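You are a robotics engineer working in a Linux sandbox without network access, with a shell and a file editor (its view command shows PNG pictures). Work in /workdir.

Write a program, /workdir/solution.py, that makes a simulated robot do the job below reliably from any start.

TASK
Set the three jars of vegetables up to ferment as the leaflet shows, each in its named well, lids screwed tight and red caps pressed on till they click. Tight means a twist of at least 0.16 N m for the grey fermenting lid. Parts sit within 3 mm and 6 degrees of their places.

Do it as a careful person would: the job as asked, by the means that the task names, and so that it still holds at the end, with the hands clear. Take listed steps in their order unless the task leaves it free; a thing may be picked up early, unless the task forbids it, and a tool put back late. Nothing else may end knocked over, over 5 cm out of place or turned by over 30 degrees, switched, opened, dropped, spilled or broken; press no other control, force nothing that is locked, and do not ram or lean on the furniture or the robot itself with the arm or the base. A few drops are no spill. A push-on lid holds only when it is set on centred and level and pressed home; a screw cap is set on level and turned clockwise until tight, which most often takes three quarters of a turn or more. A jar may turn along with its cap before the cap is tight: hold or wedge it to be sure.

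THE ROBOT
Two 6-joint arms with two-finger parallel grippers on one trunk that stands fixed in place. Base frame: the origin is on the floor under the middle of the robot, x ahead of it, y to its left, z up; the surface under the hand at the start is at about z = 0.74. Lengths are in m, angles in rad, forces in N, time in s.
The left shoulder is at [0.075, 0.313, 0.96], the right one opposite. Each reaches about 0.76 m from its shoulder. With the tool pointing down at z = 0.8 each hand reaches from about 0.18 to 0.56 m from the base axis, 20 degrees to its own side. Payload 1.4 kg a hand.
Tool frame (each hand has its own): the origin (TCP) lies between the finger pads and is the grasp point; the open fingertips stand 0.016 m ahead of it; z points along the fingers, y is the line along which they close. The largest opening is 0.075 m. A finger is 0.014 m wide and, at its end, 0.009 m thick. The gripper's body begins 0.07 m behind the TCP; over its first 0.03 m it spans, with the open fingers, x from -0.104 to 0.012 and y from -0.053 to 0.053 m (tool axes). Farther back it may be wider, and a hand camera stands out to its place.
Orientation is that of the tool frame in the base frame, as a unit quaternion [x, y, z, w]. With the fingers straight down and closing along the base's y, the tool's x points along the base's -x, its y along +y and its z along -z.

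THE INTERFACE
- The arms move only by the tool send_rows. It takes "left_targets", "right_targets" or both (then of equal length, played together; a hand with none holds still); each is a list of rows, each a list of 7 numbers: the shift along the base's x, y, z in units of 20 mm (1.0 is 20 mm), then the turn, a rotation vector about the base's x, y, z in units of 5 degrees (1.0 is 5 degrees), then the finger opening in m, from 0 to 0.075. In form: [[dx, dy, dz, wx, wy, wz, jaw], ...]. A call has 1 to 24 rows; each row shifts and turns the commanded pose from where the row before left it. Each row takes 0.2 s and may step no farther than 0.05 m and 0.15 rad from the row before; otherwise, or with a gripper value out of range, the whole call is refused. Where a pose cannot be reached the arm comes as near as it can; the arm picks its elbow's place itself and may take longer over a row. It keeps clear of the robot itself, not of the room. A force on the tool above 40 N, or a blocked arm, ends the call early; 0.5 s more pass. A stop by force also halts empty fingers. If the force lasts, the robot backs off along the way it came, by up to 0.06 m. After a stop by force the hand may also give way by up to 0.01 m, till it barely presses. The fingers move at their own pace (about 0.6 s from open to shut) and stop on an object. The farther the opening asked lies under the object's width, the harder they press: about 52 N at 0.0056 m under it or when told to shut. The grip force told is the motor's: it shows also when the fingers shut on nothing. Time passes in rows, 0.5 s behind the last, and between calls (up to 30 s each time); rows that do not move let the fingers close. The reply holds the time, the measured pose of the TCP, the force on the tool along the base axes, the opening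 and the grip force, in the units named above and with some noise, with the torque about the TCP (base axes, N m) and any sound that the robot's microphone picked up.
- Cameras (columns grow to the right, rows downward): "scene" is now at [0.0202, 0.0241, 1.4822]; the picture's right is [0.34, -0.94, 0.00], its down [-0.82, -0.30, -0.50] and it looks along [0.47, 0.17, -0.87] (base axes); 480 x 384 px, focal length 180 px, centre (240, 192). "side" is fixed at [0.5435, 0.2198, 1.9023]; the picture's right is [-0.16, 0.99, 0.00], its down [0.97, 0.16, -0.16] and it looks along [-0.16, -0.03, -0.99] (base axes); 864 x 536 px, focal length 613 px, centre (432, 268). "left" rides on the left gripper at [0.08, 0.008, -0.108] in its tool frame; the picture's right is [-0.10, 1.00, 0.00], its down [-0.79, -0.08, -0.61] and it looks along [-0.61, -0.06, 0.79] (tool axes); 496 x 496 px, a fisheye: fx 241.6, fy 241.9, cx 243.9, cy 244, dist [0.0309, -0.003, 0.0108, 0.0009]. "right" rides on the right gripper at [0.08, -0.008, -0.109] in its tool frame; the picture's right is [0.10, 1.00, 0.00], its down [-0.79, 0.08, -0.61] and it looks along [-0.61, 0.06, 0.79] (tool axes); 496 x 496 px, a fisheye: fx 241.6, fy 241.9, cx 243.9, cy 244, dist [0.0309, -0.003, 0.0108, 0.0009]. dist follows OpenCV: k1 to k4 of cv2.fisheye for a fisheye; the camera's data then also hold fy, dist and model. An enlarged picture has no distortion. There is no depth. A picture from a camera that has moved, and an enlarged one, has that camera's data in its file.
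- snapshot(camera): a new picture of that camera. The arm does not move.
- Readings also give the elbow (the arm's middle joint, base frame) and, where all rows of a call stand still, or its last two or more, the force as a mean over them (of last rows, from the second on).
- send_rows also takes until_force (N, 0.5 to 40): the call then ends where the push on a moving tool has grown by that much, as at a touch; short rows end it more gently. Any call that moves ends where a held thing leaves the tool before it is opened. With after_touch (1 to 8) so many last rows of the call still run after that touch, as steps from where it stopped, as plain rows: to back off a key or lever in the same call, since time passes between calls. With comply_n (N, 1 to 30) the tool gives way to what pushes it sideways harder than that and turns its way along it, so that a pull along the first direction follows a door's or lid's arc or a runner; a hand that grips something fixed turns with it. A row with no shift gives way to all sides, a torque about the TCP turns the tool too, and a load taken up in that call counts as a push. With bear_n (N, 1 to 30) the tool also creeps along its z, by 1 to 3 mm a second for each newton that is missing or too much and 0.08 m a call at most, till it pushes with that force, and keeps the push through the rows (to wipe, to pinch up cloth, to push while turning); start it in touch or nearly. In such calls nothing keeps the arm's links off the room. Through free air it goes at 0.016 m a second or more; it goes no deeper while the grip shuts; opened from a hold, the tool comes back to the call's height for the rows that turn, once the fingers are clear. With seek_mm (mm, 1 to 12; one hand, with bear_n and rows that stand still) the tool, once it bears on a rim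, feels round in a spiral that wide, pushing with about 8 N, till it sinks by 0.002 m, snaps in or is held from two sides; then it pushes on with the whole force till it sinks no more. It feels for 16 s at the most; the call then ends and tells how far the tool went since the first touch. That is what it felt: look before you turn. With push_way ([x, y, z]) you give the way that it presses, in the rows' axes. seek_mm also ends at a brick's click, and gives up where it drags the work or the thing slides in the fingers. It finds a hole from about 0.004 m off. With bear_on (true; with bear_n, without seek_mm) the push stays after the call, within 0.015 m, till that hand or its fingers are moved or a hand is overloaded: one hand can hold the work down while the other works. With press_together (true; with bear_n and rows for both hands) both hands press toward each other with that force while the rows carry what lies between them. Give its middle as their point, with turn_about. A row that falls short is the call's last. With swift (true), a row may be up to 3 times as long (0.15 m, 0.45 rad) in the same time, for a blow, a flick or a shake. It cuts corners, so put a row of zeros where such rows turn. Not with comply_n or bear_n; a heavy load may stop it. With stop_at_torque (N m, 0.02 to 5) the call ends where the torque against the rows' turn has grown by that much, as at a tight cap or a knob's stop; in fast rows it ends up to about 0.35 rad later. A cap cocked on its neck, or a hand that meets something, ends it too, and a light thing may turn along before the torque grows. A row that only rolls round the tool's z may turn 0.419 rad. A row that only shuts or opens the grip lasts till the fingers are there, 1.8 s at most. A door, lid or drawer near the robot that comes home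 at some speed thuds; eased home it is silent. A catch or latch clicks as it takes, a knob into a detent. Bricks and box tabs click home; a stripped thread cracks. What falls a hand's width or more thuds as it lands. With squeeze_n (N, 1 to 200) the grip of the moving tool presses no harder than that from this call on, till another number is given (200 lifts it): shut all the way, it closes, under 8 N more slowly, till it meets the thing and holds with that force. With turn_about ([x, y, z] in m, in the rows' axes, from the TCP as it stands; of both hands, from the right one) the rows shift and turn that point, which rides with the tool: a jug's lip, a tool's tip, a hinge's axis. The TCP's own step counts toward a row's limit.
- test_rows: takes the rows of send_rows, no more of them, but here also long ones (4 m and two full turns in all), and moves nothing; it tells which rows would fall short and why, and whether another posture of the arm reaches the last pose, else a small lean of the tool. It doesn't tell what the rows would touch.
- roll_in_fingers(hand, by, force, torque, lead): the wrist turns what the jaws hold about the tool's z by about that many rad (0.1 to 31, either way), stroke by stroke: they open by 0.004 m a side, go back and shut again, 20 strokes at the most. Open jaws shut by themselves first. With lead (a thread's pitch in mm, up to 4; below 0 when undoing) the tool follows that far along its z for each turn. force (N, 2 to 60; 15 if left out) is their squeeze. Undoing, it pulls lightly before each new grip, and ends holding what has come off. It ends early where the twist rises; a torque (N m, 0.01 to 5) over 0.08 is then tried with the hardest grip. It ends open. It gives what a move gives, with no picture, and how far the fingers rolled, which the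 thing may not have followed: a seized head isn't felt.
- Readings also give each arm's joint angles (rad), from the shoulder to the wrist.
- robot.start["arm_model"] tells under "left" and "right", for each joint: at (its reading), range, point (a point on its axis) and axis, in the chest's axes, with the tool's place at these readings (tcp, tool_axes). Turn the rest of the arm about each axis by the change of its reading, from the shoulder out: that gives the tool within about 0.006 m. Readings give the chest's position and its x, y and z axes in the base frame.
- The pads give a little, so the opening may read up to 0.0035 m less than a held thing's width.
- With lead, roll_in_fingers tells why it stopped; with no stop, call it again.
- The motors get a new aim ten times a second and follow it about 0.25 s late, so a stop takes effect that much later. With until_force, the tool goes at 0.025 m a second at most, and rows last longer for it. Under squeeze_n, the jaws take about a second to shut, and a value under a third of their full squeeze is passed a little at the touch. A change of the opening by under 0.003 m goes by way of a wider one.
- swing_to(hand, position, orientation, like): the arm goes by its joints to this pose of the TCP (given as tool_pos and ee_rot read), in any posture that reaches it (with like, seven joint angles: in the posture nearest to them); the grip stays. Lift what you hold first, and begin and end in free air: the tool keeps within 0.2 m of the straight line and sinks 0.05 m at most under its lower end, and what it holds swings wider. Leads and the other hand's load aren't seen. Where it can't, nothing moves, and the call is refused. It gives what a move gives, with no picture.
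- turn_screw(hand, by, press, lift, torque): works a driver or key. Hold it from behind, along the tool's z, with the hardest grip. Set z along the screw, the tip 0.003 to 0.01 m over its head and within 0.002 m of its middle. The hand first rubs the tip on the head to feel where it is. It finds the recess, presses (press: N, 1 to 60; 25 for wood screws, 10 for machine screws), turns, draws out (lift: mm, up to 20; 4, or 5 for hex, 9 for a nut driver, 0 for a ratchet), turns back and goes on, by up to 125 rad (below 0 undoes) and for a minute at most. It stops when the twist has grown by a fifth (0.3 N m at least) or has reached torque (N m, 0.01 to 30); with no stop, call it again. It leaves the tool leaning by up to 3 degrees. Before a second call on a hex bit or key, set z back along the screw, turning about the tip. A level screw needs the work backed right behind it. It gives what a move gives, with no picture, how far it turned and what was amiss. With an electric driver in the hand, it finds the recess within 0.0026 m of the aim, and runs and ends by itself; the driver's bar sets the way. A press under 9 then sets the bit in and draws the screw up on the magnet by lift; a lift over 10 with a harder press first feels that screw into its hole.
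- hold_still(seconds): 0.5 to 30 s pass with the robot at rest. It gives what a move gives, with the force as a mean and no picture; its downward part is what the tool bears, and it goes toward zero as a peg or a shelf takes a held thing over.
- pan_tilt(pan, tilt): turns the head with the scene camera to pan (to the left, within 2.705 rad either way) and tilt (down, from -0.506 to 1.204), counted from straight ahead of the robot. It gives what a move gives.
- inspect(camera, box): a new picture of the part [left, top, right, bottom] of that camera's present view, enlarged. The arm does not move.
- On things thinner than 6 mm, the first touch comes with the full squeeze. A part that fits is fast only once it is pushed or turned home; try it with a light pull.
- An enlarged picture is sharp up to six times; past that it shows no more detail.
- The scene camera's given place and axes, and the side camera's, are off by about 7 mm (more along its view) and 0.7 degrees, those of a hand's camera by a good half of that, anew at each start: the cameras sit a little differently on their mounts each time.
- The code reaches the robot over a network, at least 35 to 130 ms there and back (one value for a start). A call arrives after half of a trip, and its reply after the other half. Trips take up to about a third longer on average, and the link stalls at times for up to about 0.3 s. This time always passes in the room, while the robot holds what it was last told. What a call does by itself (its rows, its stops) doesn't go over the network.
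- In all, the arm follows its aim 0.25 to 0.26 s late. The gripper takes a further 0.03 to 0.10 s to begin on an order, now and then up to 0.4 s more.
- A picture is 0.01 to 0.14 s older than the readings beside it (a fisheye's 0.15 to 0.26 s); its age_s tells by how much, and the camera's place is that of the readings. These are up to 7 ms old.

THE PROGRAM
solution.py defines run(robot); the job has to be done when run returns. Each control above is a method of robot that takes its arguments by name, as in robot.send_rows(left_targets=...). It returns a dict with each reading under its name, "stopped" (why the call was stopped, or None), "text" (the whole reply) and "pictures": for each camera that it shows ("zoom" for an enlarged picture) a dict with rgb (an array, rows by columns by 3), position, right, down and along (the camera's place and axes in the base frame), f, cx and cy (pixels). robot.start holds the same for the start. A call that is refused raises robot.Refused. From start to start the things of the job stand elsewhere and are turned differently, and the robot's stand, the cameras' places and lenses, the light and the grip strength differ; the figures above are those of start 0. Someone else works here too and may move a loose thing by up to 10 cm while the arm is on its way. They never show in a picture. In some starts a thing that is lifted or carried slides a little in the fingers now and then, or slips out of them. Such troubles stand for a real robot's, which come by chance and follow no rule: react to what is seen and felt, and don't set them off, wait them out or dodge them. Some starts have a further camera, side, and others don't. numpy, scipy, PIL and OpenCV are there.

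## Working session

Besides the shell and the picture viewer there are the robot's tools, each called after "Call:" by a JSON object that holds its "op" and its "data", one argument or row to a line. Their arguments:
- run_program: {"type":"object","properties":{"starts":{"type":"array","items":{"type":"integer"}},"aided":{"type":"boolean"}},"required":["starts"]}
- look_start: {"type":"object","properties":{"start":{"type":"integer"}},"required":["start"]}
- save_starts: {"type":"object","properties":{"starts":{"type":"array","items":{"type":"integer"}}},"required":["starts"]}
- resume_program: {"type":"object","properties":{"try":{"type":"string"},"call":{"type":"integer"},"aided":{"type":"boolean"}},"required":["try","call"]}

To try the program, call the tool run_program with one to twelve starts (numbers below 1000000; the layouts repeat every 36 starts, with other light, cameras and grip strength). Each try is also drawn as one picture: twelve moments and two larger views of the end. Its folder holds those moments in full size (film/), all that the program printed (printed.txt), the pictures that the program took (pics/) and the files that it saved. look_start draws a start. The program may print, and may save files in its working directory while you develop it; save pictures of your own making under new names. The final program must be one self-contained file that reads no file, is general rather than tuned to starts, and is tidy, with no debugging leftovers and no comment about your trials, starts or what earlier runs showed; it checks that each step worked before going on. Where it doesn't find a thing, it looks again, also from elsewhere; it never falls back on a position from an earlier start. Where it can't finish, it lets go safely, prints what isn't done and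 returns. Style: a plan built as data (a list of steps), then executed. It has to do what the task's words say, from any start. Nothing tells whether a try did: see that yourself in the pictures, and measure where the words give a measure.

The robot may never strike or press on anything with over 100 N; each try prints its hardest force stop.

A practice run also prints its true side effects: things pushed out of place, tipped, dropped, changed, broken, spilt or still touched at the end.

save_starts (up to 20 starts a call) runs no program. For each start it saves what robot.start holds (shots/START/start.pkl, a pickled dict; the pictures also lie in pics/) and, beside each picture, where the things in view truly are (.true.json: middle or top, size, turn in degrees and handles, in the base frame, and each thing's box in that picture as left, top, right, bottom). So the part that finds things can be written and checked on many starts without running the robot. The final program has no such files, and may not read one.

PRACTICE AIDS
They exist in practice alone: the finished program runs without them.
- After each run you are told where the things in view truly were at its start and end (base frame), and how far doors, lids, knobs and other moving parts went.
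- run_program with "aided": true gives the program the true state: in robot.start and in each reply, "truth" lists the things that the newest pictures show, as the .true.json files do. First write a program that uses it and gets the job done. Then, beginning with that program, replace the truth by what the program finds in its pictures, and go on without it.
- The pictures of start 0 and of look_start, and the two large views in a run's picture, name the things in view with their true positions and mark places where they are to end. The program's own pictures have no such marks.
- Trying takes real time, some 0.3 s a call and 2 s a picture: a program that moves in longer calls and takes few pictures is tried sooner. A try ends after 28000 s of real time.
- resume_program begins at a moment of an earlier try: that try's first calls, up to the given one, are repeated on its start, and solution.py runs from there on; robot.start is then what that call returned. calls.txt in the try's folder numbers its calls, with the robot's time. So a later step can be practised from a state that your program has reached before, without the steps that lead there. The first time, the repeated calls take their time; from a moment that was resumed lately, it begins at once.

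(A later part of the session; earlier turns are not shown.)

```bash
cd /workdir && ls runs | tail -12; ls runs/034_start29; cd dev; python sm.py 034 2>&1 | head -12
```

```text
033_start61
033_start9
034_start26
034_start27
034_start28
034_start29
034_start30
034_start31
034_start32
034_start33
034_start34
034_start35
calls.txt
ck_0000.pkl
ck_0013.pkl
ck_0047.pkl
ck_0070.pkl
ck_0097.pkl
ck_0126.pkl
ck_0147.pkl
ck_0172.pkl
ck_0191.pkl
ck_0204.pkl
ck_0243.pkl
ck_0246.pkl
ck_0257.pkl
ck_0278.pkl
ck_0324.pkl
ck_0374.pkl
ck_0402.pkl
ck_0436.pkl
ck_0462.pkl
ck_0487.pkl
ck_0511.pkl
ck_0535.pkl
ck_0561.pkl
ck_0588.pkl
ck_0610.pkl
ck_0619.pkl
film
film.png
log.txt
ov
pics
printed.txt
replies.pkl
solution.py
start.pkl
== 034_start26
   END carrot jar est[-1.3 1.9 1.6] | weight est[-1.2 0.6 -1.7]
   UNDONE [] calls 627 cpu 126 wall 1066
== 034_start27
   END kraut jar est[-0.4 1.3 1.8] | weight est[-1.4 -0.4 -2.3] | lid est[0.2 0.3 -2.0]
   UNDONE [] calls 535 cpu 118 wall 944
== 034_start28
      LOSE jar [657.4 513.9 792.4]
   jar carrot  try 0 call 66 | Trouble('the jar is not where it was') at ['fit:2358', 'fetch:2347', 'pick:2102', 'reach_for:2091', 'check_loose:2018']
   UNDONE [] calls 645 cpu 140 wall 1075
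== 034_start29
      TEXT 191 left hand out of reach, approached as far as the arm can: row 1 (row 1: the arm would meet the robot's body; short by 0.004 m and 0.017 rad)
```

```bash
cd /workdir/dev && cat src/00_geometry.py src/50_arm.py
```

```text
"""Sets three jars of vegetables up to ferment: jars, weights, lids, airlocks, floats, caps.

Things are found by fitting their outlines to the pictures. One Kalman filter holds their poses
together with the errors of the arms and of the cameras' mounts, so that each look serves both.
The job itself is the list of steps from make_plan(), which run() carries out.
"""
import contextlib
import copy
import itertools
from dataclasses import dataclass, replace

import cv2
import numpy as np
from numpy.linalg import norm
from scipy.spatial.transform import Rotation

MM = 1e-3
DEG = np.pi / 180
TABLE_Z, TABLE_SIZE = 0.74, np.array([0.55, 1.17])
UP = np.array([0.0, 0.0, 1.0])


class Trouble(Exception):
    """A step did not go as it should; the text says what was seen or felt."""


class Moved(Trouble):
    """Something is not where it was, but its new place is known."""


class Hindered(Trouble):
    """The arm could not do as it should, and had better try another way."""


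# ---------------------------------------------------------------------------- geometry

def unit(v):
    return v / (norm(v, axis=-1, keepdims=True) + 1e-12)


def pose(place=(0.0, 0.0, 0.0), axes=np.eye(3)):
    """Homogeneous transform; both parts may have leading dimensions."""
    place, axes = np.asarray(place, float), np.asarray(axes, float)
    out = np.zeros(np.broadcast_shapes(place.shape[:-1], axes.shape[:-2]) + (4, 4))
    out[..., :3, :3], out[..., :3, 3], out[..., 3, 3] = axes, place, 1.0
    return out


def turn(rotvec):
    rotvec = np.asarray(rotvec, float)
    return Rotation.from_rotvec(rotvec.reshape(-1, 3)).as_matrix().reshape(rotvec.shape + (3,))


def rotvec_of(axes):
    return Rotation.from_matrix(axes).as_rotvec()


def nudge(twist):
    """Transform for a small shift and turn."""
    return pose(twist[..., :3], turn(twist[..., 3:]))


def spin(angle):
    return pose(axes=turn(np.asarray(angle, float)[..., None] * UP))


def inverse(frame):
    axes = np.swapaxes(frame[..., :3, :3], -1, -2)
    return pose(-(axes @ frame[..., :3, 3:])[..., 0], axes)


def carry(frame, points):
    """Points (rows) given in a frame, expressed outside it."""
    if frame.ndim == 2:
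        return points @ frame[:3, :3].T + frame[:3, 3]
    rows = frame[..., :3, :].reshape(-1, 4) @ np.c_[points, np.ones(len(points))].T
    return np.swapaxes(rows.reshape(frame.shape[:-2] + (3, len(points))), -1, -2)


def adjoint(frame):
    """Matrix that expresses a twist given in a frame outside it."""
    axes = frame[:3, :3]
    return np.block([[axes, np.cross(frame[:3, 3], axes.T).T], [np.zeros((3, 3)), axes]])


def lean(frame):
    """Angle between a frame's z and the vertical."""
    return np.arccos(np.clip(frame[..., 2, 2], -1, 1))


def raised(frame, height):
    return pose(np.asarray(height, float)[..., None] * UP) @ frame


def grid(*ranges):
    return np.stack(np.meshgrid(*ranges, indexing="ij"), -1).reshape(-1, len(ranges))


def span(half, step):
    count = int(np.ceil(half / step))
    return np.arange(-count, count + 1) * step


def pointing(heading, tilt):
    """Tool axes with the fingers leaning by tilt from straight down toward heading."""
    lean_axes = turn(np.asarray(tilt, float)[..., None] * np.array([0.0, -1.0, 0.0]))
    return spin(heading)[..., :3, :3] @ lean_axes @ np.diag([-1.0, 1.0, -1.0])


# ---------------------------------------------------------------------------- kinematics

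UPPER_ARM, FOREARM, FOREARM_BEND = 0.264, np.hypot(0.245, 0.06), np.arctan2(0.06, 0.245)
SHOULDER_OUT, WRIST_LINK = 0.02, 0.074
WRIST_IN_TOOL = np.array([-0.0439, 0.0, -0.1663])
ARM_FOOT = {"left": np.array([0.06, 0.3, 0.96]), "right": np.array([0.06, -0.3, 0.96])}
# Joints as used here: swing, shoulder, elbow, wrist pitch, wrist yaw, roll, alike for both arms.
JOINT_LOW = np.array([-2.5, -1.5, FOREARM_BEND + 0.39, -1.5, -1.35, -2.02])
JOINT_HIGH = np.array([2.5, 2.02, 2.9, 1.5, 1.35, 2.02])
JOINT_SPARE = np.array([0.08, 0.036, 0.08, 0.036, 0.18, 0.036])    # how far these limits may be overstepped


def chain(side, joints):
    """A point on each joint's axis, those axes and the tool's pose."""
    swing, shoulder, elbow, bend, yaw, roll = np.moveaxis(joints[..., None], -2, 0)
    out = np.concatenate([np.cos(swing), np.sin(swing), 0 * swing], -1)
    across = np.cross(UP, out)
    fore, pitch = shoulder + elbow - FOREARM_BEND, shoulder + elbow + bend - np.pi / 2
    link = np.cos(pitch) * out - np.sin(pitch) * UP
    back = -np.sin(pitch) * out - np.cos(pitch) * UP
    z = np.cos(yaw) * link + np.sin(yaw) * across
    x = np.cos(roll) * back + np.sin(roll) * np.cross(z, back)
    steps = [ARM_FOOT[side] + 0 * out, SHOULDER_OUT * out,
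             UPPER_ARM * (np.sin(shoulder) * out + np.cos(shoulder) * UP),
             FOREARM * (np.sin(fore) * out + np.cos(fore) * UP), WRIST_LINK * link, 0 * out]
    points = np.cumsum(np.stack(steps, -2), -2)
    axes = np.stack([UP + 0 * out, across, across, across, -back, z], -2)
    tool = np.stack([x, np.cross(z, x), z], -1)
    return points, axes, pose(points[..., 5, :] - tool @ WRIST_IN_TOOL, tool)


def solve_joints(side, tool):
    """Joints for a tool pose; the elbow is straight where the pose is too far."""
    x, z = tool[..., :3, 0], tool[..., :3, 2]
    wrist = tool[..., :3, 3] + tool[..., :3, :3] @ WRIST_IN_TOOL - ARM_FOOT[side]
    swing = np.arctan2(wrist[..., 1], wrist[..., 0])
    out = np.stack([np.cos(swing), np.sin(swing), 0 * swing], -1)
    pitch = np.arctan2(-z[..., 2], (z * out).sum(-1))
    yaw = np.arcsin(np.clip((z * np.cross(UP, out)).sum(-1), -1, 1))
    ahead = (wrist * out).sum(-1) - SHOULDER_OUT - WRIST_LINK * np.cos(pitch)
    above = wrist[..., 2] + WRIST_LINK * np.sin(pitch)
    fold = np.arccos(np.clip((ahead ** 2 + above ** 2 - UPPER_ARM ** 2 - FOREARM ** 2)
                             / (2 * UPPER_ARM * FOREARM), -1, 1))
    shoulder = np.arctan2(ahead, above) - np.arctan2(FOREARM * np.sin(fold), UPPER_ARM + FOREARM * np.cos(fold))
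    elbow = fold + FOREARM_BEND
    back = -np.sin(pitch)[..., None] * out - np.cos(pitch)[..., None] * UP
    roll = np.arctan2((x * np.cross(z, back)).sum(-1), (x * back).sum(-1))
    return np.stack([swing, shoulder, elbow, pitch - shoulder - elbow + np.pi / 2, yaw, roll], -1)


def joint_room(joints):
    """Angle left to the nearest joint limit; negative beyond it."""
    return np.minimum(joints - JOINT_LOW, JOINT_HIGH - joints).min(-1)


# ---------------------------------------------------------------------------- moving

WIDE_OPEN = 0.075
GRASP_POINT = np.array([0.0, 0.0, 0.011])


class Arm(ArmModel):
    """Drives one arm, leading each joint by as much as friction and weight hold it back."""

    FRICTION = np.array([0.07, 0.25, 0.1, 0.45, 0.45, 0.45]) * DEG
    STIFFNESS = np.array([300.0, 290.0, 290.0, 12.0, 12.0, 8.0])
    SAG_CHANGE = np.r_[np.array([0.08, 0.15, 0.15, 0.3, 0.25, 0.2]) * DEG, [0.7 * MM] * 3]
    JITTER = 0.8 * MM

    def __init__(self, robot, belief, side):
        super().__init__(belief, side, robot.start)
        self.robot, self.reply = robot, robot.start
        self.aim = self.read_tool(robot.start)
        self.sag, self.sag_cov = np.zeros(9), 4 * np.diag(self.SAG_CHANGE ** 2)
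        self.jaw, self.held, self.part = WIDE_OPEN, None, None
        self.aim_lost = self.parked = self.clicked = False

    def send(self, aims):
        """Sends the commanded pose through these poses."""
        for first in range(0, len(aims), 24):
            poses = np.concatenate([[self.aim], aims[first:first + 24]])
            turns = rotvec_of(poses[1:, :3, :3] @ np.swapaxes(poses[:-1, :3, :3], 1, 2))
            rows = np.c_[np.diff(poses[:, :3, 3], axis=0) / 0.02, turns / (5 * DEG), np.full(len(turns), self.jaw)]
            self.reply = self.robot.send_rows(**{self.side + "_targets": rows.round(7).tolist()})
            self.aim, self.opening = poses[-1], self.reply[self.side + "_grip_width"]
            self.follow(self.read_tool(self.reply))
            self.clicked |= any(sound in self.reply["text"].lower() for sound in ("click", "snap"))
            if self.reply["stopped"] or "out of reach" in self.reply["text"]:
                self.aim, self.aim_lost = self.aim_for(self.joints), True
                raise Hindered(f"the {self.side} arm was stopped: {self.reply['stopped'] or 'out of reach'}")

    def aim_for(self, joints):
        """The pose to command for these joints: they sag, and the tool as a whole stays a little off."""
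        joints = np.clip(joints + self.sag[:6], JOINT_LOW - JOINT_SPARE, JOINT_HIGH + JOINT_SPARE)
        return pose(self.sag[6:]) @ chain(self.side, joints)[2]

    def grip(self, jaw):
        self.jaw = float(jaw)
        self.send([self.aim])
        self.sag_cov += np.diag(self.SAG_CHANGE ** 2) / 2

    def slopes(self, joints, point):
        """How a point of the tool moves, and the tool turns, with each joint: (..., joint, 6)."""
        points, axes, tool = chain(self.side, joints)
        return np.concatenate([np.cross(axes, (tool @ [*point, 1])[..., None, :3] - points), axes], -1)

    def straining(self, joints, press):
        """How far the joints must be led for the hand to press straight down with this force."""
        return -np.asarray(press)[..., None] * self.slopes(joints + self.bent(joints), GRASP_POINT)[..., 2] / self.STIFFNESS

    def paced(self, corners, pace):
        """Joints row by row along these corners, starting and ending gently."""
        corners = np.array([self.joints, *corners])
        fine = np.concatenate([np.linspace(a, b, 12, endpoint=False) for a, b in zip(corners, corners[1:])] + [corners[-1:]])
        shifts = norm(np.diff(chain(self.side, fine)[2][:, :3, 3], axis=0), axis=1)
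        rows = np.r_[0, np.cumsum(np.maximum(shifts / pace, abs(np.diff(fine, axis=0)).sum(1) / min(5 * pace, 0.13)))]
        count = int(np.ceil(rows[-1] + 1.5))
        weights = np.minimum(np.minimum(0.45 * np.arange(1, count + 1), 0.25 * np.arange(count, 0, -1) ** 1.3), 1.0)
        while weights.sum() < rows[-1]:
            weights = np.insert(weights, len(weights) // 2, 1.0)
        marks = np.cumsum(weights) / weights.sum() * rows[-1]
        return np.stack([np.interp(marks, rows, column) for column in fine.T], 1)

    def drive(self, path, free=True, press=0.0):
        """Plays joints row by row, pressing straight down with this force (one, or one for each row).

        In free air, what is left over corrects the later commands.
        """
        path = np.clip(path, JOINT_LOW - JOINT_SPARE / 2, JOINT_HIGH + JOINT_SPARE / 2)
        start, resting, sense, commands = self.joints, self.joints, np.zeros(6), []
        for joints in path:
            ahead = joints - resting
            moves = (abs(ahead) > 0.25 * self.FRICTION) | (ahead * sense > 1e-5)
            sense, resting = np.where(moves, np.sign(ahead), sense), np.where(moves, joints, resting)
            commands.append(resting + self.FRICTION * sense)
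        commands = np.array(commands) + self.straining(path, press)
        aimed = solve_joints(self.side, pose(-self.sag[6:]) @ self.aim) - self.sag[:6]
        ramp = np.linspace(aimed, commands[0], int(abs(commands[0] - aimed).sum() / 0.14) + 2)[1:]
        self.parked = False
        self.send(self.aim_for(np.r_[ramp, commands[1:], commands[-1:]]))
        if free and norm((chain(self.side, path[-1])[2] - chain(self.side, self.joints)[2])[:3, 3]) > 0.02 + 0.03 * self.aim_lost:
            if norm(self.felt()[0]) < 10:
                self.aim, self.aim_lost = self.aim_for(self.joints), True
            raise Hindered(f"the {self.side} arm did not get where it should")
        if free and self.aim_lost:
            self.aim, self.aim_lost = self.aim_for(self.joints + self.FRICTION * sense), False
        elif free:
            self.learn_sag(resting - self.joints, sense != 0, norm(resting - start))

    def learn_sag(self, miss, moved, way):
        per_shift = np.linalg.pinv(self.slopes(self.joints, np.zeros(3)).T)[:, :3]
        slopes = np.c_[np.eye(6), per_shift]
        noise = per_shift @ per_shift.T * self.JITTER ** 2 + np.diag((0.4 * self.FRICTION + ~moved) ** 2)
        self.sag_cov += np.diag(self.SAG_CHANGE ** 2) * min(0.03 + way, 1.0)
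        gain = self.sag_cov @ slopes.T @ np.linalg.inv(slopes @ self.sag_cov @ slopes.T + noise)
        self.sag += gain @ miss.clip(-0.03, 0.03)
        self.sag_cov -= gain @ slopes @ self.sag_cov

    def travel(self, corners, pace=0.04):
        self.drive(self.paced(corners, pace))

    def line_to(self, tool):
        """Joints along the straight way to a true tool pose."""
        here = self.frame
        shares = np.linspace(0, 1, 5)[1:, None]
        axes = turn(shares * rotvec_of(tool[:3, :3] @ here[:3, :3].T)) @ here[:3, :3]
        corners = self.joints_for(pose(here[:3, 3] + shares * (tool - here)[:3, 3], axes))
        if joint_room(corners).min() < -0.08:
            raise Hindered(f"the {self.side} arm does not reach")
        return corners

    def glide(self, tool, pace=0.012, free=True):
        """Moves straight to a true tool pose."""
        self.drive(self.paced(self.line_to(tool), pace), free)

    def rise(self, height):
        """Lifts the hand straight up, as far as it reaches."""
        tools = raised(self.frame, np.linspace(height, 0, 8, endpoint=False))
        able = joint_room(self.joints_for(tools)) > -0.03
        if able.any():
            self.glide(tools[able.argmax()])

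    def shift(self, way, point, free=True):
        """Shifts a point of the tool a little with the stiff joints alone; the wrist stays put."""
        slopes = self.slopes(self.joints + self.bent(self.joints), point)[:3, :3]
        step = np.linalg.solve(slopes @ slopes.T + 0.015 ** 2 * np.eye(3), slopes @ way)
        shares = np.linspace(0, 1, int(norm(way) / 0.004) + 2)[1:, None]
        self.drive(self.joints + shares * np.r_[step, 0, 0, 0], free)

    def settle(self, tool, point, within):
        """Corrects until a point of the tool is where this pose would have it; gives what is left."""
        if norm(rotvec_of(tool[:3, :3] @ self.frame[:3, :3].T)) > 1.2 * DEG:
            self.glide(tool)
        for _ in range(3):
            miss = carry(tool - self.frame, point)
            if norm(miss * [1, 1, 0.6]) < within:
                break
            self.shift(miss, point)
        return norm(carry(tool - self.frame, point))

    def bear(self, force, joints):
        """Presses straight down from these joints, at which the hand just touches."""
        self.drive([joints] * 3, False, np.linspace(force / 2, force, 3))

    def rest(self):
        """Takes the strain off a hand whose load touches something."""
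        for _ in range(3):
            self.drive([self.joints], False)
            if norm(self.felt()[0]) < 6:
                break

    def felt(self):
        """The force on the tool and the torque about its grasp point."""
        force = np.array(self.reply[self.side + "_wrist_force"])
        return force, self.reply[self.side + "_torque"] - np.cross(self.frame[:3, :3] @ GRASP_POINT, force)

    def doubt(self, joints, thing):
        """How far off the tool may be at these joints, against a thing."""
        return np.sqrt(np.trace(self.belief.spread(relative(self.locate(joints), thing.locate())[1][:3])))
```

```bash
cd /workdir/dev && cat src/10_shapes.py; cat harness.py
```

```text
# ---------------------------------------------------------------------------- shapes

@dataclass
class Lathe:
    """A surface of revolution: (radius, height) in mm from the bottom up."""
    profile: tuple
    solid: bool = True
    rings: tuple = ()     # corners whose whole circle shows
    hidden: tuple = ()    # corners whose circle does not show
    faint: bool = False   # shows only in close pictures or from the side
    sunk: float = 0.0     # how far up it lies in the hollow of the part's foot


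@dataclass
class Shape:
    height: float
    lathes: tuple = ()
    prism: tuple = ()     # length along y and the cross-section's corners (x, z), in mm
    bodies: tuple = ()    # cylinders (radius, bottom, top) in mm that fill the thing out
    dye: tuple = ()       # points in mm that show its colour
    falls: tuple = ()     # degrees by which it may lean once it has fallen


def ring(radius, height, count=12):
    return tuple((radius * np.cos(a), radius * np.sin(a), height) for a in np.arange(count) * 2 * np.pi / count)


def block(length, width, height):
    return length, ((-width / 2, 0), (width / 2, 0), (width / 2, height), (-width / 2, height))


SHAPES = {
    "jar": Shape(0.105, (Lathe(((26.3, 2.8), (26.3, 70.6)), rings=(1,)), Lathe(((25.6, 103.9),), False, (0,)),
                         Lathe(((22.85, 103.9),), False, (0,)), Lathe(((29.1, 25), (29.1, 84)), False, (), (0, 1), True)),
                 bodies=((29, 0, 105),), dye=ring(17, 66), falls=(90,)),
    "weight": Shape(0.0293, (Lathe(((20.55, 0.3), (20.55, 8.7), (19.4, 11.3))),
                             Lathe(((6.85, 11.3), (6.85, 27.7), (4.9, 29.3)), hidden=(0,))),
                    bodies=((20.6, 0, 11), (7, 11, 29.3)), dye=ring(15, 6), falls=(127, 180)),
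    "lid": Shape(0.0278, (Lathe(((29.7, 0), (29.7, 15.2))), Lathe(((11, 15.5), (11, 26.7), (10.1, 27.8))),
                          Lathe(((6.2, 27.8),), False, (0,)), Lathe(((26, 0.6),), False, (0,), sunk=0.6)),
                 bodies=((30, 0, 15.5), (11, 15.5, 28)), dye=ring(25, 8), falls=(90, 148, 180)),
    "airlock": Shape(0.068, (Lathe(((17, 18.5), (17, 68)), False, (1,)), Lathe(((15.1, 68),), False, (0,)),
                             Lathe(((15.1, 18.9),), False, (0,)), Lathe(((3.95, 19.4), (3.95, 50.5), (2.6, 51.8))),
                             Lathe(((2.3, 0), (4, 5), (4, 15)), False, (), (1, 2), True)),
                     bodies=((4, 0, 18), (17, 18, 68)), falls=(90, 180)),
    "float": Shape(0.03, (Lathe(((10.4, 0), (10.4, 29), (9.3, 29.9))), Lathe(((6.75, 1.3),), False, (0,), sunk=1.3)),
                   bodies=((10.5, 0, 30),), dye=ring(6, 18), falls=(90, 180)),
    "cap": Shape(0.012, (Lathe(((20.4, 0), (20.4, 11.4), (19.3, 12))), Lathe(((17.4, 0.7),), False, (0,), sunk=0.7)),
                 bodies=((20.5, 0, 12),), dye=ring(14, 7), falls=(90, 180)),
    "well": Shape(0.0177, (Lathe(((30.4, 17.7),), False, (0,)),)),
    "stand": Shape(0.028, prism=block(300, 92, 27.7),
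                   dye=tuple(itertools.product((-34, 34), (-138, -50, 50, 138), (27.7,)))),
    "rack": Shape(0.017, prism=block(200, 50, 17), dye=tuple(itertools.product((-15, 15), (-88, -30, 30, 88), (17,)))),
    "leaflet": Shape(0.265, prism=(420, ((0, 0), (120, 0), (144, 265))),
                     dye=tuple((144 * up, y, 265 * up) for up in (0.05, 0.3, 0.58, 0.85) for y in (-195, -75, 75, 195))),
}
WELL_FLOOR, WELL_PITCH = 0.010, 0.1
VEGETABLES = ("kraut", "beet", "carrot")
# Colours against the table's: log red/green, log blue/green and log brightness.
COLOURS = {
    "kraut": (0.05, -0.6, 0.12), "beet": (0.68, 0.08, -0.9), "carrot": (0.66, -0.76, -0.25),
    "weight": (0.34, -0.3, -0.44), "lid": (0.07, -0.04, -0.62), "float": (0.28, -1.16, 0.15),
    "cap": (1.16, -0.2, -0.8), "stand": (0.43, -0.51, -0.12), "rack": (0.14, -0.2, 0.36), "leaflet": (0.15, -0.2, 0.25),
}


def lathe_outline(lathe, eye, step):
    """Points and tangents of a lathe's outline as seen from eye."""
    profile = np.array(lathe.profile, float) * MM
    facing, away = np.arctan2(eye[1], eye[0]), max(np.hypot(eye[0], eye[1]), 1e-6)
    rises = np.diff(profile, axis=0)
    grazing = np.arccos(np.clip((profile[:-1, 0] + rises[:, 0] * (eye[2] - profile[:-1, 1]) / rises[:, 1]) / away, -1, 1))
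    seen = [np.pi * (eye[2] < profile[0, 1]), *grazing, np.pi * (eye[2] > profile[-1, 1])]
    for corner, (radius, height) in enumerate(profile):
        low, high = sorted(seen[corner:corner + 2])
        low *= corner not in lathe.rings
        count = int((high - low) * radius / min(step, radius / 4) + 0.5) * (corner not in lathe.hidden)
        arc = low + (high - low) * (np.arange(count) + 0.5) / max(count, 1)
        arc = facing + np.r_[arc, -arc]
        yield np.c_[radius * np.cos(arc), radius * np.sin(arc), height + 0 * arc, -np.sin(arc), np.cos(arc), 0 * arc]
    for start, rise, angle in zip(profile, rises, grazing):
        count = int(norm(rise) / step) * (0 < angle < np.pi)
        line = start + rise * (np.arange(count)[:, None] + 0.5) / max(count, 1)
        for way in (facing - angle, facing + angle):
            plane = np.array([[np.cos(way), np.sin(way), 0], [0, 0, 1]])
            yield np.c_[line @ plane, np.tile(unit(rise) @ plane, (count, 1))]


def line_outline(start, end, step):
    count = max(int(norm(end - start) / step), 1)
    points = start + (end - start) * (np.arange(count)[:, None] + 0.5) / count
    return np.c_[points, np.tile(unit(end - start), (count, 1))]


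def prism_faces(prism):
    """Outward normals and offsets of a prism's faces: the long ones, then the two ends."""
    section = np.insert(np.array(prism[1], float) * MM, 1, 0, axis=1)
    normals = unit(np.cross([0, 1, 0], np.roll(section, -1, 0) - section))
    offsets = np.r_[(normals * section).sum(1), [prism[0] * MM / 2] * 2]
    return section, np.r_[normals, [[0, -1, 0], [0, 1, 0]]], offsets


def prism_outline(prism, eye, step):
    section, normals, offsets = prism_faces(prism)
    shows = normals @ eye > offsets
    ends = normals[-2:] * offsets[-1]
    for face, (corner, following) in enumerate(zip(section, np.roll(section, -1, 0))):
        if shows[face] or shows[(face - 1) % len(section)]:
            yield line_outline(corner + ends[0], corner + ends[1], step)
        for end, end_shows in zip(ends, shows[-2:]):
            if shows[face] or end_shows:
                yield line_outline(corner + end, following + end, step)


def behind_cylinder(points, eye, radius, bottom, top):
    ray = eye - points
    a = (ray[:, :2] ** 2).sum(1) + 1e-12
    b = (points[:, :2] * ray[:, :2]).sum(1)
    square = b * b - a * ((points[:, :2] ** 2).sum(1) - radius ** 2)
    root = np.sqrt(np.maximum(square, 0))
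    cuts = (np.array([[bottom], [top]]) - points[:, 2]) / (ray[:, 2] + 1e-12)
    enter = np.maximum(np.maximum((-b - root) / a, cuts.min(0)), 0)
    return (square > 0) & (enter < np.minimum(np.minimum((root - b) / a, cuts.max(0)), 1))


def behind_prism(points, eye, prism):
    _, normals, offsets = prism_faces(prism)
    rate = (eye - points) @ normals.T + 1e-12
    cuts = (offsets - points @ normals.T) / rate
    return np.where(rate < 0, cuts, 0).max(1).clip(0) < np.where(rate > 0, cuts, 1).min(1).clip(None, 1)


def outline(shape, eye, step):
    """Rows of point and tangent on all edges that a shape shows to eye, in its own frame."""
    if shape.prism:
        return np.concatenate(list(prism_outline(shape.prism, eye, 3 * step)))
    parts, plain = [], step < 1.8 * MM or eye[2] < 0.5 * norm(eye[:2])
    for lathe in (lathe for lathe in shape.lathes if plain or not lathe.faint):
        rows = np.concatenate(list(lathe_outline(lathe, eye, step)))
        for other in shape.lathes:
            if other.solid and other is not lathe:
                (radius, bottom), top = other.profile[0], other.profile[-1][1]
                rows = rows[~behind_cylinder(rows[:, :3] - lathe.sunk * MM * UP, eye, *np.array([radius - 0.3, bottom + 0.3, top - 0.3]) * MM)]
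        parts.append(rows)
    return np.concatenate(parts)


def hidden_by(shape, points, eye):
    """Which points a shape hides from eye, all in its frame."""
    points = points + 1.5 * MM * unit(eye - points)
    if shape.prism:
        return behind_prism(points, eye, shape.prism)
    hidden = np.zeros(len(points), bool)
    for lathe in shape.lathes:
        if lathe.solid:
            (radius, bottom), top = lathe.profile[0], lathe.profile[-1][1]
            hidden |= behind_cylinder(points, eye, (radius + 0.7) * MM, bottom * MM, (top + 0.7) * MM)
    return hidden


def hull_of(shape):
    """Corners of a hull round a shape."""
    if shape.prism:
        return np.array([(x, y, z) for x, z in shape.prism[1] for y in (-shape.prism[0] / 2, shape.prism[0] / 2)]) * MM
    return np.array([point for radius, *heights in shape.bodies for z in heights for point in ring(radius, z)]).reshape(-1, 3) * MM


def stances(shape, angles, count=32):
    """Poses of a part that rests over the origin, leaning by each of these degrees toward all sides."""
    found = []
    for angle in angles:
        tipped = pose(axes=turn([0, angle * DEG, 0])) @ pose(-shape.height / 2 * UP)
        resting = raised(tipped, -carry(tipped, hull_of(shape))[:, 2].min())
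        found += list(spin(np.arange(count if angle % 180 else 1) * 2 * np.pi / count) @ resting)
    return found


def shape_distance(shape, points):
    """Signed distance from points in a shape's frame to it."""
    if shape.prism:
        _, normals, offsets = prism_faces(shape.prism)
        over = points @ normals.T - offsets
        return np.where(over.max(-1) > 0, norm(over.clip(0), axis=-1), over.max(-1))
    radial, height = np.hypot(points[..., 0], points[..., 1]), points[..., 2]
    nearest = np.full(radial.shape, np.inf)
    for radius, bottom, top in np.array(shape.bodies).reshape(-1, 3) * MM:
        out, over = radial - radius, np.maximum(bottom - height, height - top)
        nearest = np.minimum(nearest, np.hypot(out.clip(0), over.clip(0)) + np.maximum(out, over).clip(None, 0))
    return nearest


# The gripper in its tool frame, in mm; a finger's y counts from its inner face.
FINGER_EDGES = (((6, 0, 16), (-6, 0, 16), (-30, 0.8, -10.4)), ((6, 3, 16), (6, 7.65, -10.6), (6, 12.8, -23)))
FINGER_HULL = ((7, -1, 17), (-7, -1, 17), (7, 4.5, 17), (-32, -1, -10), (-106, -1, -48), (8, -1, -60),
               (7, 11, -10), (8, 33, -42), (8, 33, -60))
PALM_HULL = tuple(itertools.product((-105, 14), (-62, 62), (-50, -125)))


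def on_finger(corners, opening, way):
    return (np.array(corners) * MM + [0, opening / 2, 0]) * [1, way, 1]


def finger_outline(opening):
    lines = [on_finger(edge, opening, way) for edge in FINGER_EDGES for way in (-1, 1)]
    return np.concatenate([line_outline(start, end, 0.7 * MM)[1:-1] for line in lines for start, end in zip(line, line[1:])])




# ======================= dev harness
import os,sys,time,traceback,pickle
np.set_printoptions(precision=4,suppress=True,linewidth=170)
LOG=sys.stdout;DATA=None;T0=time.time();WRITE_OV=True
def log(*a): LOG.write(' '.join(map(str,a))+'\n')
def f1(v,k=1e3): return '['+' '.join('%.1f'%(x*k) for x in np.ravel(v))+']'
def canvas(v,scale=1,gamma=1): return cv2.resize((255*(v.image[:,:,::-1]/255)**gamma).astype(np.uint8),None,fx=scale,fy=scale,interpolation=cv2.INTER_CUBIC)
def dots(im,px,scale=1,col=(0,255,0),r=.8):
    for x,y in (px+.5)*scale-.5:
        if abs(x)<5000 and abs(y)<5000: cv2.circle(im,(int(x*16),int(y*16)),int(16*r),col,-1,cv2.LINE_AA,4)
    return im
class Counter:
    def __init__(s,robot,n=0): s.robot=robot;s.start=robot.start;s.Refused=robot.Refused;s.n=n;s.truth={};s.last=None
    def __getattr__(s,n):
        if n.startswith('__'): raise AttributeError(n)
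        def f(**k):
            r=getattr(s.robot,n)(**k);s.n+=1;s.last=r
            if r.get('truth') and r.get('pictures'): s.truth=r['truth']
            if DATA:
                d=dict(r);d['pictures']={c:{a:b for a,b in p.items() if a!='rgb'} for c,p in r.get('pictures',{}).items()}
                pickle.dump((s.n,n,k,d),DATA);DATA.flush()
            for line in r.get('text','').split('\n'):
                if any(w in line.lower() for w in('sound','click','thud','crack','heard','stopped','short','reach','left the')): log('   TEXT',s.n,line[:300])
            return r
        return f
OWN={}
class Pick(pickle.Pickler):
    def persistent_id(s,o):
        if isinstance(o,Counter): return 'robot'
        if isinstance(o,type) and o.__module__==Counter.__module__ and o.__name__ in globals(): return 'cls '+o.__name__
    def reducer_override(s,o):
        if isinstance(o,View): return (object.__new__,(View,),{k:v for k,v in o.__dict__.items() if k in('focal','centre','fisheye','told','size')})
        if type(o).__module__==Counter.__module__ and isinstance(o,Exception): return (type(o),(str(o),))
        return NotImplemented
def dump(o,f): Pick(open(f,'wb')).dump(o)
def undump(f,robot):
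    u=pickle.Unpickler(open(f,'rb'));u.persistent_load=lambda i:robot if i=='robot' else globals()[i[4:]];return u.load()
def overlay(S,look,scale=1,only=None):
    im=canvas(look.view,scale,.8);m=cv2.resize(look.view.open,None,fx=scale,fy=scale)<128;im[m]=im[m]*.75;P=S.placed()
    for t,F in P:
        if (only and t not in only) or t.kind in('rack','leaflet') and only: continue
        r=S.visible_outline(look,t.shape,F,[e for e in P if e[0] is not t])[0]
        if len(r): dots(im,look.view.project(look.local(carry(F,r[::2,:3]))),scale,r=.6)
    return im
def wrap(cls,name):
    def deco(f):
        old=getattr(cls,name);setattr(cls,name,lambda s,*a,**k:f(old,s,*a,**k))
    return deco
NOTE=[]
@wrap(Sight,'absorb')
def _(old,s,look,seen,slopes,fit,*a):
    NOTE.append(fit);return old(s,look,seen,slopes,fit,*a)
def true_of(s,t):
    c=[x for x in (s.robot.truth or []) if x['name'].split()[-1]==t.kind and norm(np.array(x['centre'])-t.middle)<.03]
    return min(c,key=lambda x:norm(np.array(x['centre'])-t.middle)) if c else None
@wrap(Sight,'observe')
def _(old,s,look,things):
    out=[];m=s.measure
    def meas(look,t,placed):
        NOTE.clear();v=m(look,t,placed)
        if v is not None:
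            e=f'{t.kind[:3]}:'+('MISS' if not v else '%.2f'%NOTE[-1].share)
            if v and (len(things)<5 or norm(NOTE[-1].twist[:3])>.003): e+=f1(t.frame[:3,:3]@NOTE[-1].twist[:3])
            out.append(e)
        elif len(things)<5: out.append(f'{t.kind[:3]}:none')
        return v
    s.measure=meas
    try: v=old(s,look,things)
    finally: del s.measure
    tr=''
    if len(things)<5:
        for t in things:
            x=t.is_known() and true_of(s,t)
            if x: tr+=f" {t.kind[:3]}{'*' if t.in_hand() else ''}-true{f1(t.middle-x['centre'])} lean {lean(t.frame)/DEG:.1f}/{x['tilt']}"
    log(f'  look {s.robot.n}',' '.join(out),tr)
    if WRITE_OV: cv2.imwrite(f'ov/{s.robot.n:04d}.jpg',overlay(s,look,1,things if len(things)<5 else None))
    return v
@wrap(Sight,'lose')
def _(old,s,t):
    if t.known: log('  LOSE',t.kind,f1(t.middle))
    return old(s,t)
@wrap(Sight,'adopt')
def _(old,s,look,t):
    old(s,look,t);x=true_of(s,t);log('  FOUND',t.kind,f1(t.middle),'lean %.0f'%(lean(t.frame)/DEG),f1(t.frame[:3,2],1),'share %.2f'%NOTE[-1].share,x and f1(t.middle-x['centre']))
@wrap(Sight,'survey')
def _(old,s):
    old(s);log('  SURVEY missing',[t.kind for t in s.things if not t.known])
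@wrap(Arm,'drive')
def _(old,s,path,free=True,press=0.):
    try: old(s,path,free,press)
    finally:
        T=chain(s.side,np.array([path[-1],s.joints]))[2];r=s.reply;h=''
        if s.held and not free:
            x=tru_(s.robot,s.held);h=f' foot {s.held.frame[2,3]*1e3:.1f} true {x}'
            if s.held.kind=='lid': h+=' jar %s'%(tru_(s.robot,s.held,'jar',.08),)
        log(f"  drv {s.robot.n} {s.side[0]} n{len(path)} at{f1(s.frame[:3,3])} miss{f1((T[1]-T[0])[:3,3])} F{f1(r[s.side+'_wrist_force'],1)} Tz {s.felt()[1][2]:.2f} w {s.opening*1e3:.1f}",'' if free else f'p{np.max(press):.0f}',h)
def tru_(robot,thing,kind=None,d=.03):
    c=[x for x in (robot.last or {}).get('truth') or [] if x['name'].split()[-1]==(kind or thing.kind) and norm(np.array(x['centre'])-thing.middle)<d]
    c.sort(key=lambda x:norm(np.array(x['centre'])-thing.middle))
    return c and ' '.join('%.0f'%v for v in (*np.array(c[0]['centre'])*1e3,c[0]['yaw'],c[0]['tilt']))
@wrap(Arm,'grip')
def _(old,s,*a,**k):
    p=s.frame;r=old(s,*a,**k);log(f"  grip {s.robot.n} {a} -> {s.opening*1e3:.1f} f {s.reply[s.side+'_finger_force']} moved{f1((s.frame-p)[:3,3])}");return r
@wrap(Worker,'pick')
def _(old,s,m):
    z=m.grasp[:3,2];log(f'PICK {m.thing.kind} {m.arm.side} at{f1(m.thing.middle)} cost {m.cost:.2f} tilt {np.arccos(-z[2])/DEG:.0f} short {m.part.short} place {m.place is not None and (f1(m.place[:3,3]),f1(m.place[:3,2],1))}');return old(s,m)
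@wrap(Worker,'attempt')
def _(old,s,step):
    if DATA: dump((s,PLAN),f'ck_{s.robot.n:04d}.pkl')
    log(f"STEP {step} {'(recover)' if s.trouble else ''} try {step.tries} call {s.robot.n} cpu {time.process_time():.0f} wall {time.time()-T0:.0f}")
    return old(s,step)
for _n in('fit','recover','look_round','make_room'):
    @wrap(Worker,_n)
    def _(old,s,*a):
        try: return old(s,*a)
        except Exception as e:
            log('TROUBLE',repr(e),'at',[f'{f.name}:{f.lineno}' for f in traceback.extract_tb(e.__traceback__) if f.name not in('_','<lambda>')])
            if not isinstance(e,Trouble): log(traceback.format_exc())
            raise
def report(W):
    S=W.sight
    for v in VEGETABLES:
        o=[]
        for k in PARTS:
            t=W.sitting(k,v)
            if t:
                x,b=true_of(S,t),true_of(S,t.parent);r=inverse(t.parent.frame)@t.frame
                o.append(f"{k} est{f1(r[:3,3]-PARTS[k].seat*UP)}"+(f" true{f1(np.array(x['centre'])-b['centre'])} t{x['tilt']}" if x and b else ''))
        log('END',v,' | '.join(o))
def run(robot):
    global LOG,DATA,PLAN
    LOG=open('log.txt','w',buffering=1);DATA=open('replies.pkl','wb');os.makedirs('ov',exist_ok=True)
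    d=dict(robot.start);pickle.dump(d,open('start.pkl','wb'))
    import builtins;globals()['print']=lambda *a,**k:log('PRINT',*a)
    PLAN,worker=make_plan(),Worker(Counter(robot))
    PLAN=PLAN_FILTER(PLAN)
    try:
        HOOK(worker)
        while step:=worker.next_step(PLAN):
            worker.attempt(step)
            if time.time()-T0>WALL_LIMIT: log('WALL LIMIT');break
        worker.finish()
    except BaseException: log(traceback.format_exc());builtins.print('CRASH')
    dump((worker,PLAN),f'ck_{worker.robot.n:04d}.pkl');report(worker)
    undone=[str(step) for step in PLAN if step.kind and not worker.is_done(step)]
    log('UNDONE',undone,'calls',worker.robot.n,f'cpu {time.process_time():.0f} wall {time.time()-T0:.0f}');builtins.print('undone',len(undone))
PLAN_FILTER=lambda p:p
HOOK=lambda w:None
WALL_LIMIT=6000
@wrap(Worker,'hand_over')
def _(old,s,m):
    log('HANDOVER',m.thing.kind);r=old(s,m);log('HANDED');return r
@wrap(Planner,'meeting')
def _(old,s,a,b):
    fr,gr=old(s,a,b);log('  MEET',f1(fr[:3,3]),f1(fr[:3,2],1),'taker',f1(tilt_and_heading(gr),1/DEG),'giver',f1(tilt_and_heading(inverse(a.held.frame)@a.frame),1/DEG));return fr,gr
@wrap(Sight,'rests_otherwise')
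def _(old,s,side,t):
    o=[];m=s.fit_resting
    def fr(look,t,F,others):
        f=m(look,t,F,others);o.append((len(f.points)*(f.share-.25)*norm(look.local(F[:3,3]))/.2,lean(F)/DEG,f.share));return f
    s.fit_resting=fr
    try: r=old(s,side,t)
    finally: del s.fit_resting
    best={}
    for e in sorted(o[1:]): best[round(e[1])]=e
    x=true_of(s,t);log(f'  RESTS {s.robot.n}',t.kind,r,'now %.0f@%.0f/%.2f'%o[0],'|',' '.join('%.0f@%.0f/%.2f'%e for e in best.values()),'true tilt',x and x['tilt']);return r
@wrap(Worker,'drag')
def _(old,s,m):
    z=m.grasp[:3,2];log(f'DRAG {m.thing.kind} {m.arm.side} at{f1(m.thing.middle)} cost {m.cost:.2f} way {f1((m.place-m.thing.frame)[:3,3])}');r=old(s,m);log('DRAGGED to',f1(m.thing.middle));return r
```

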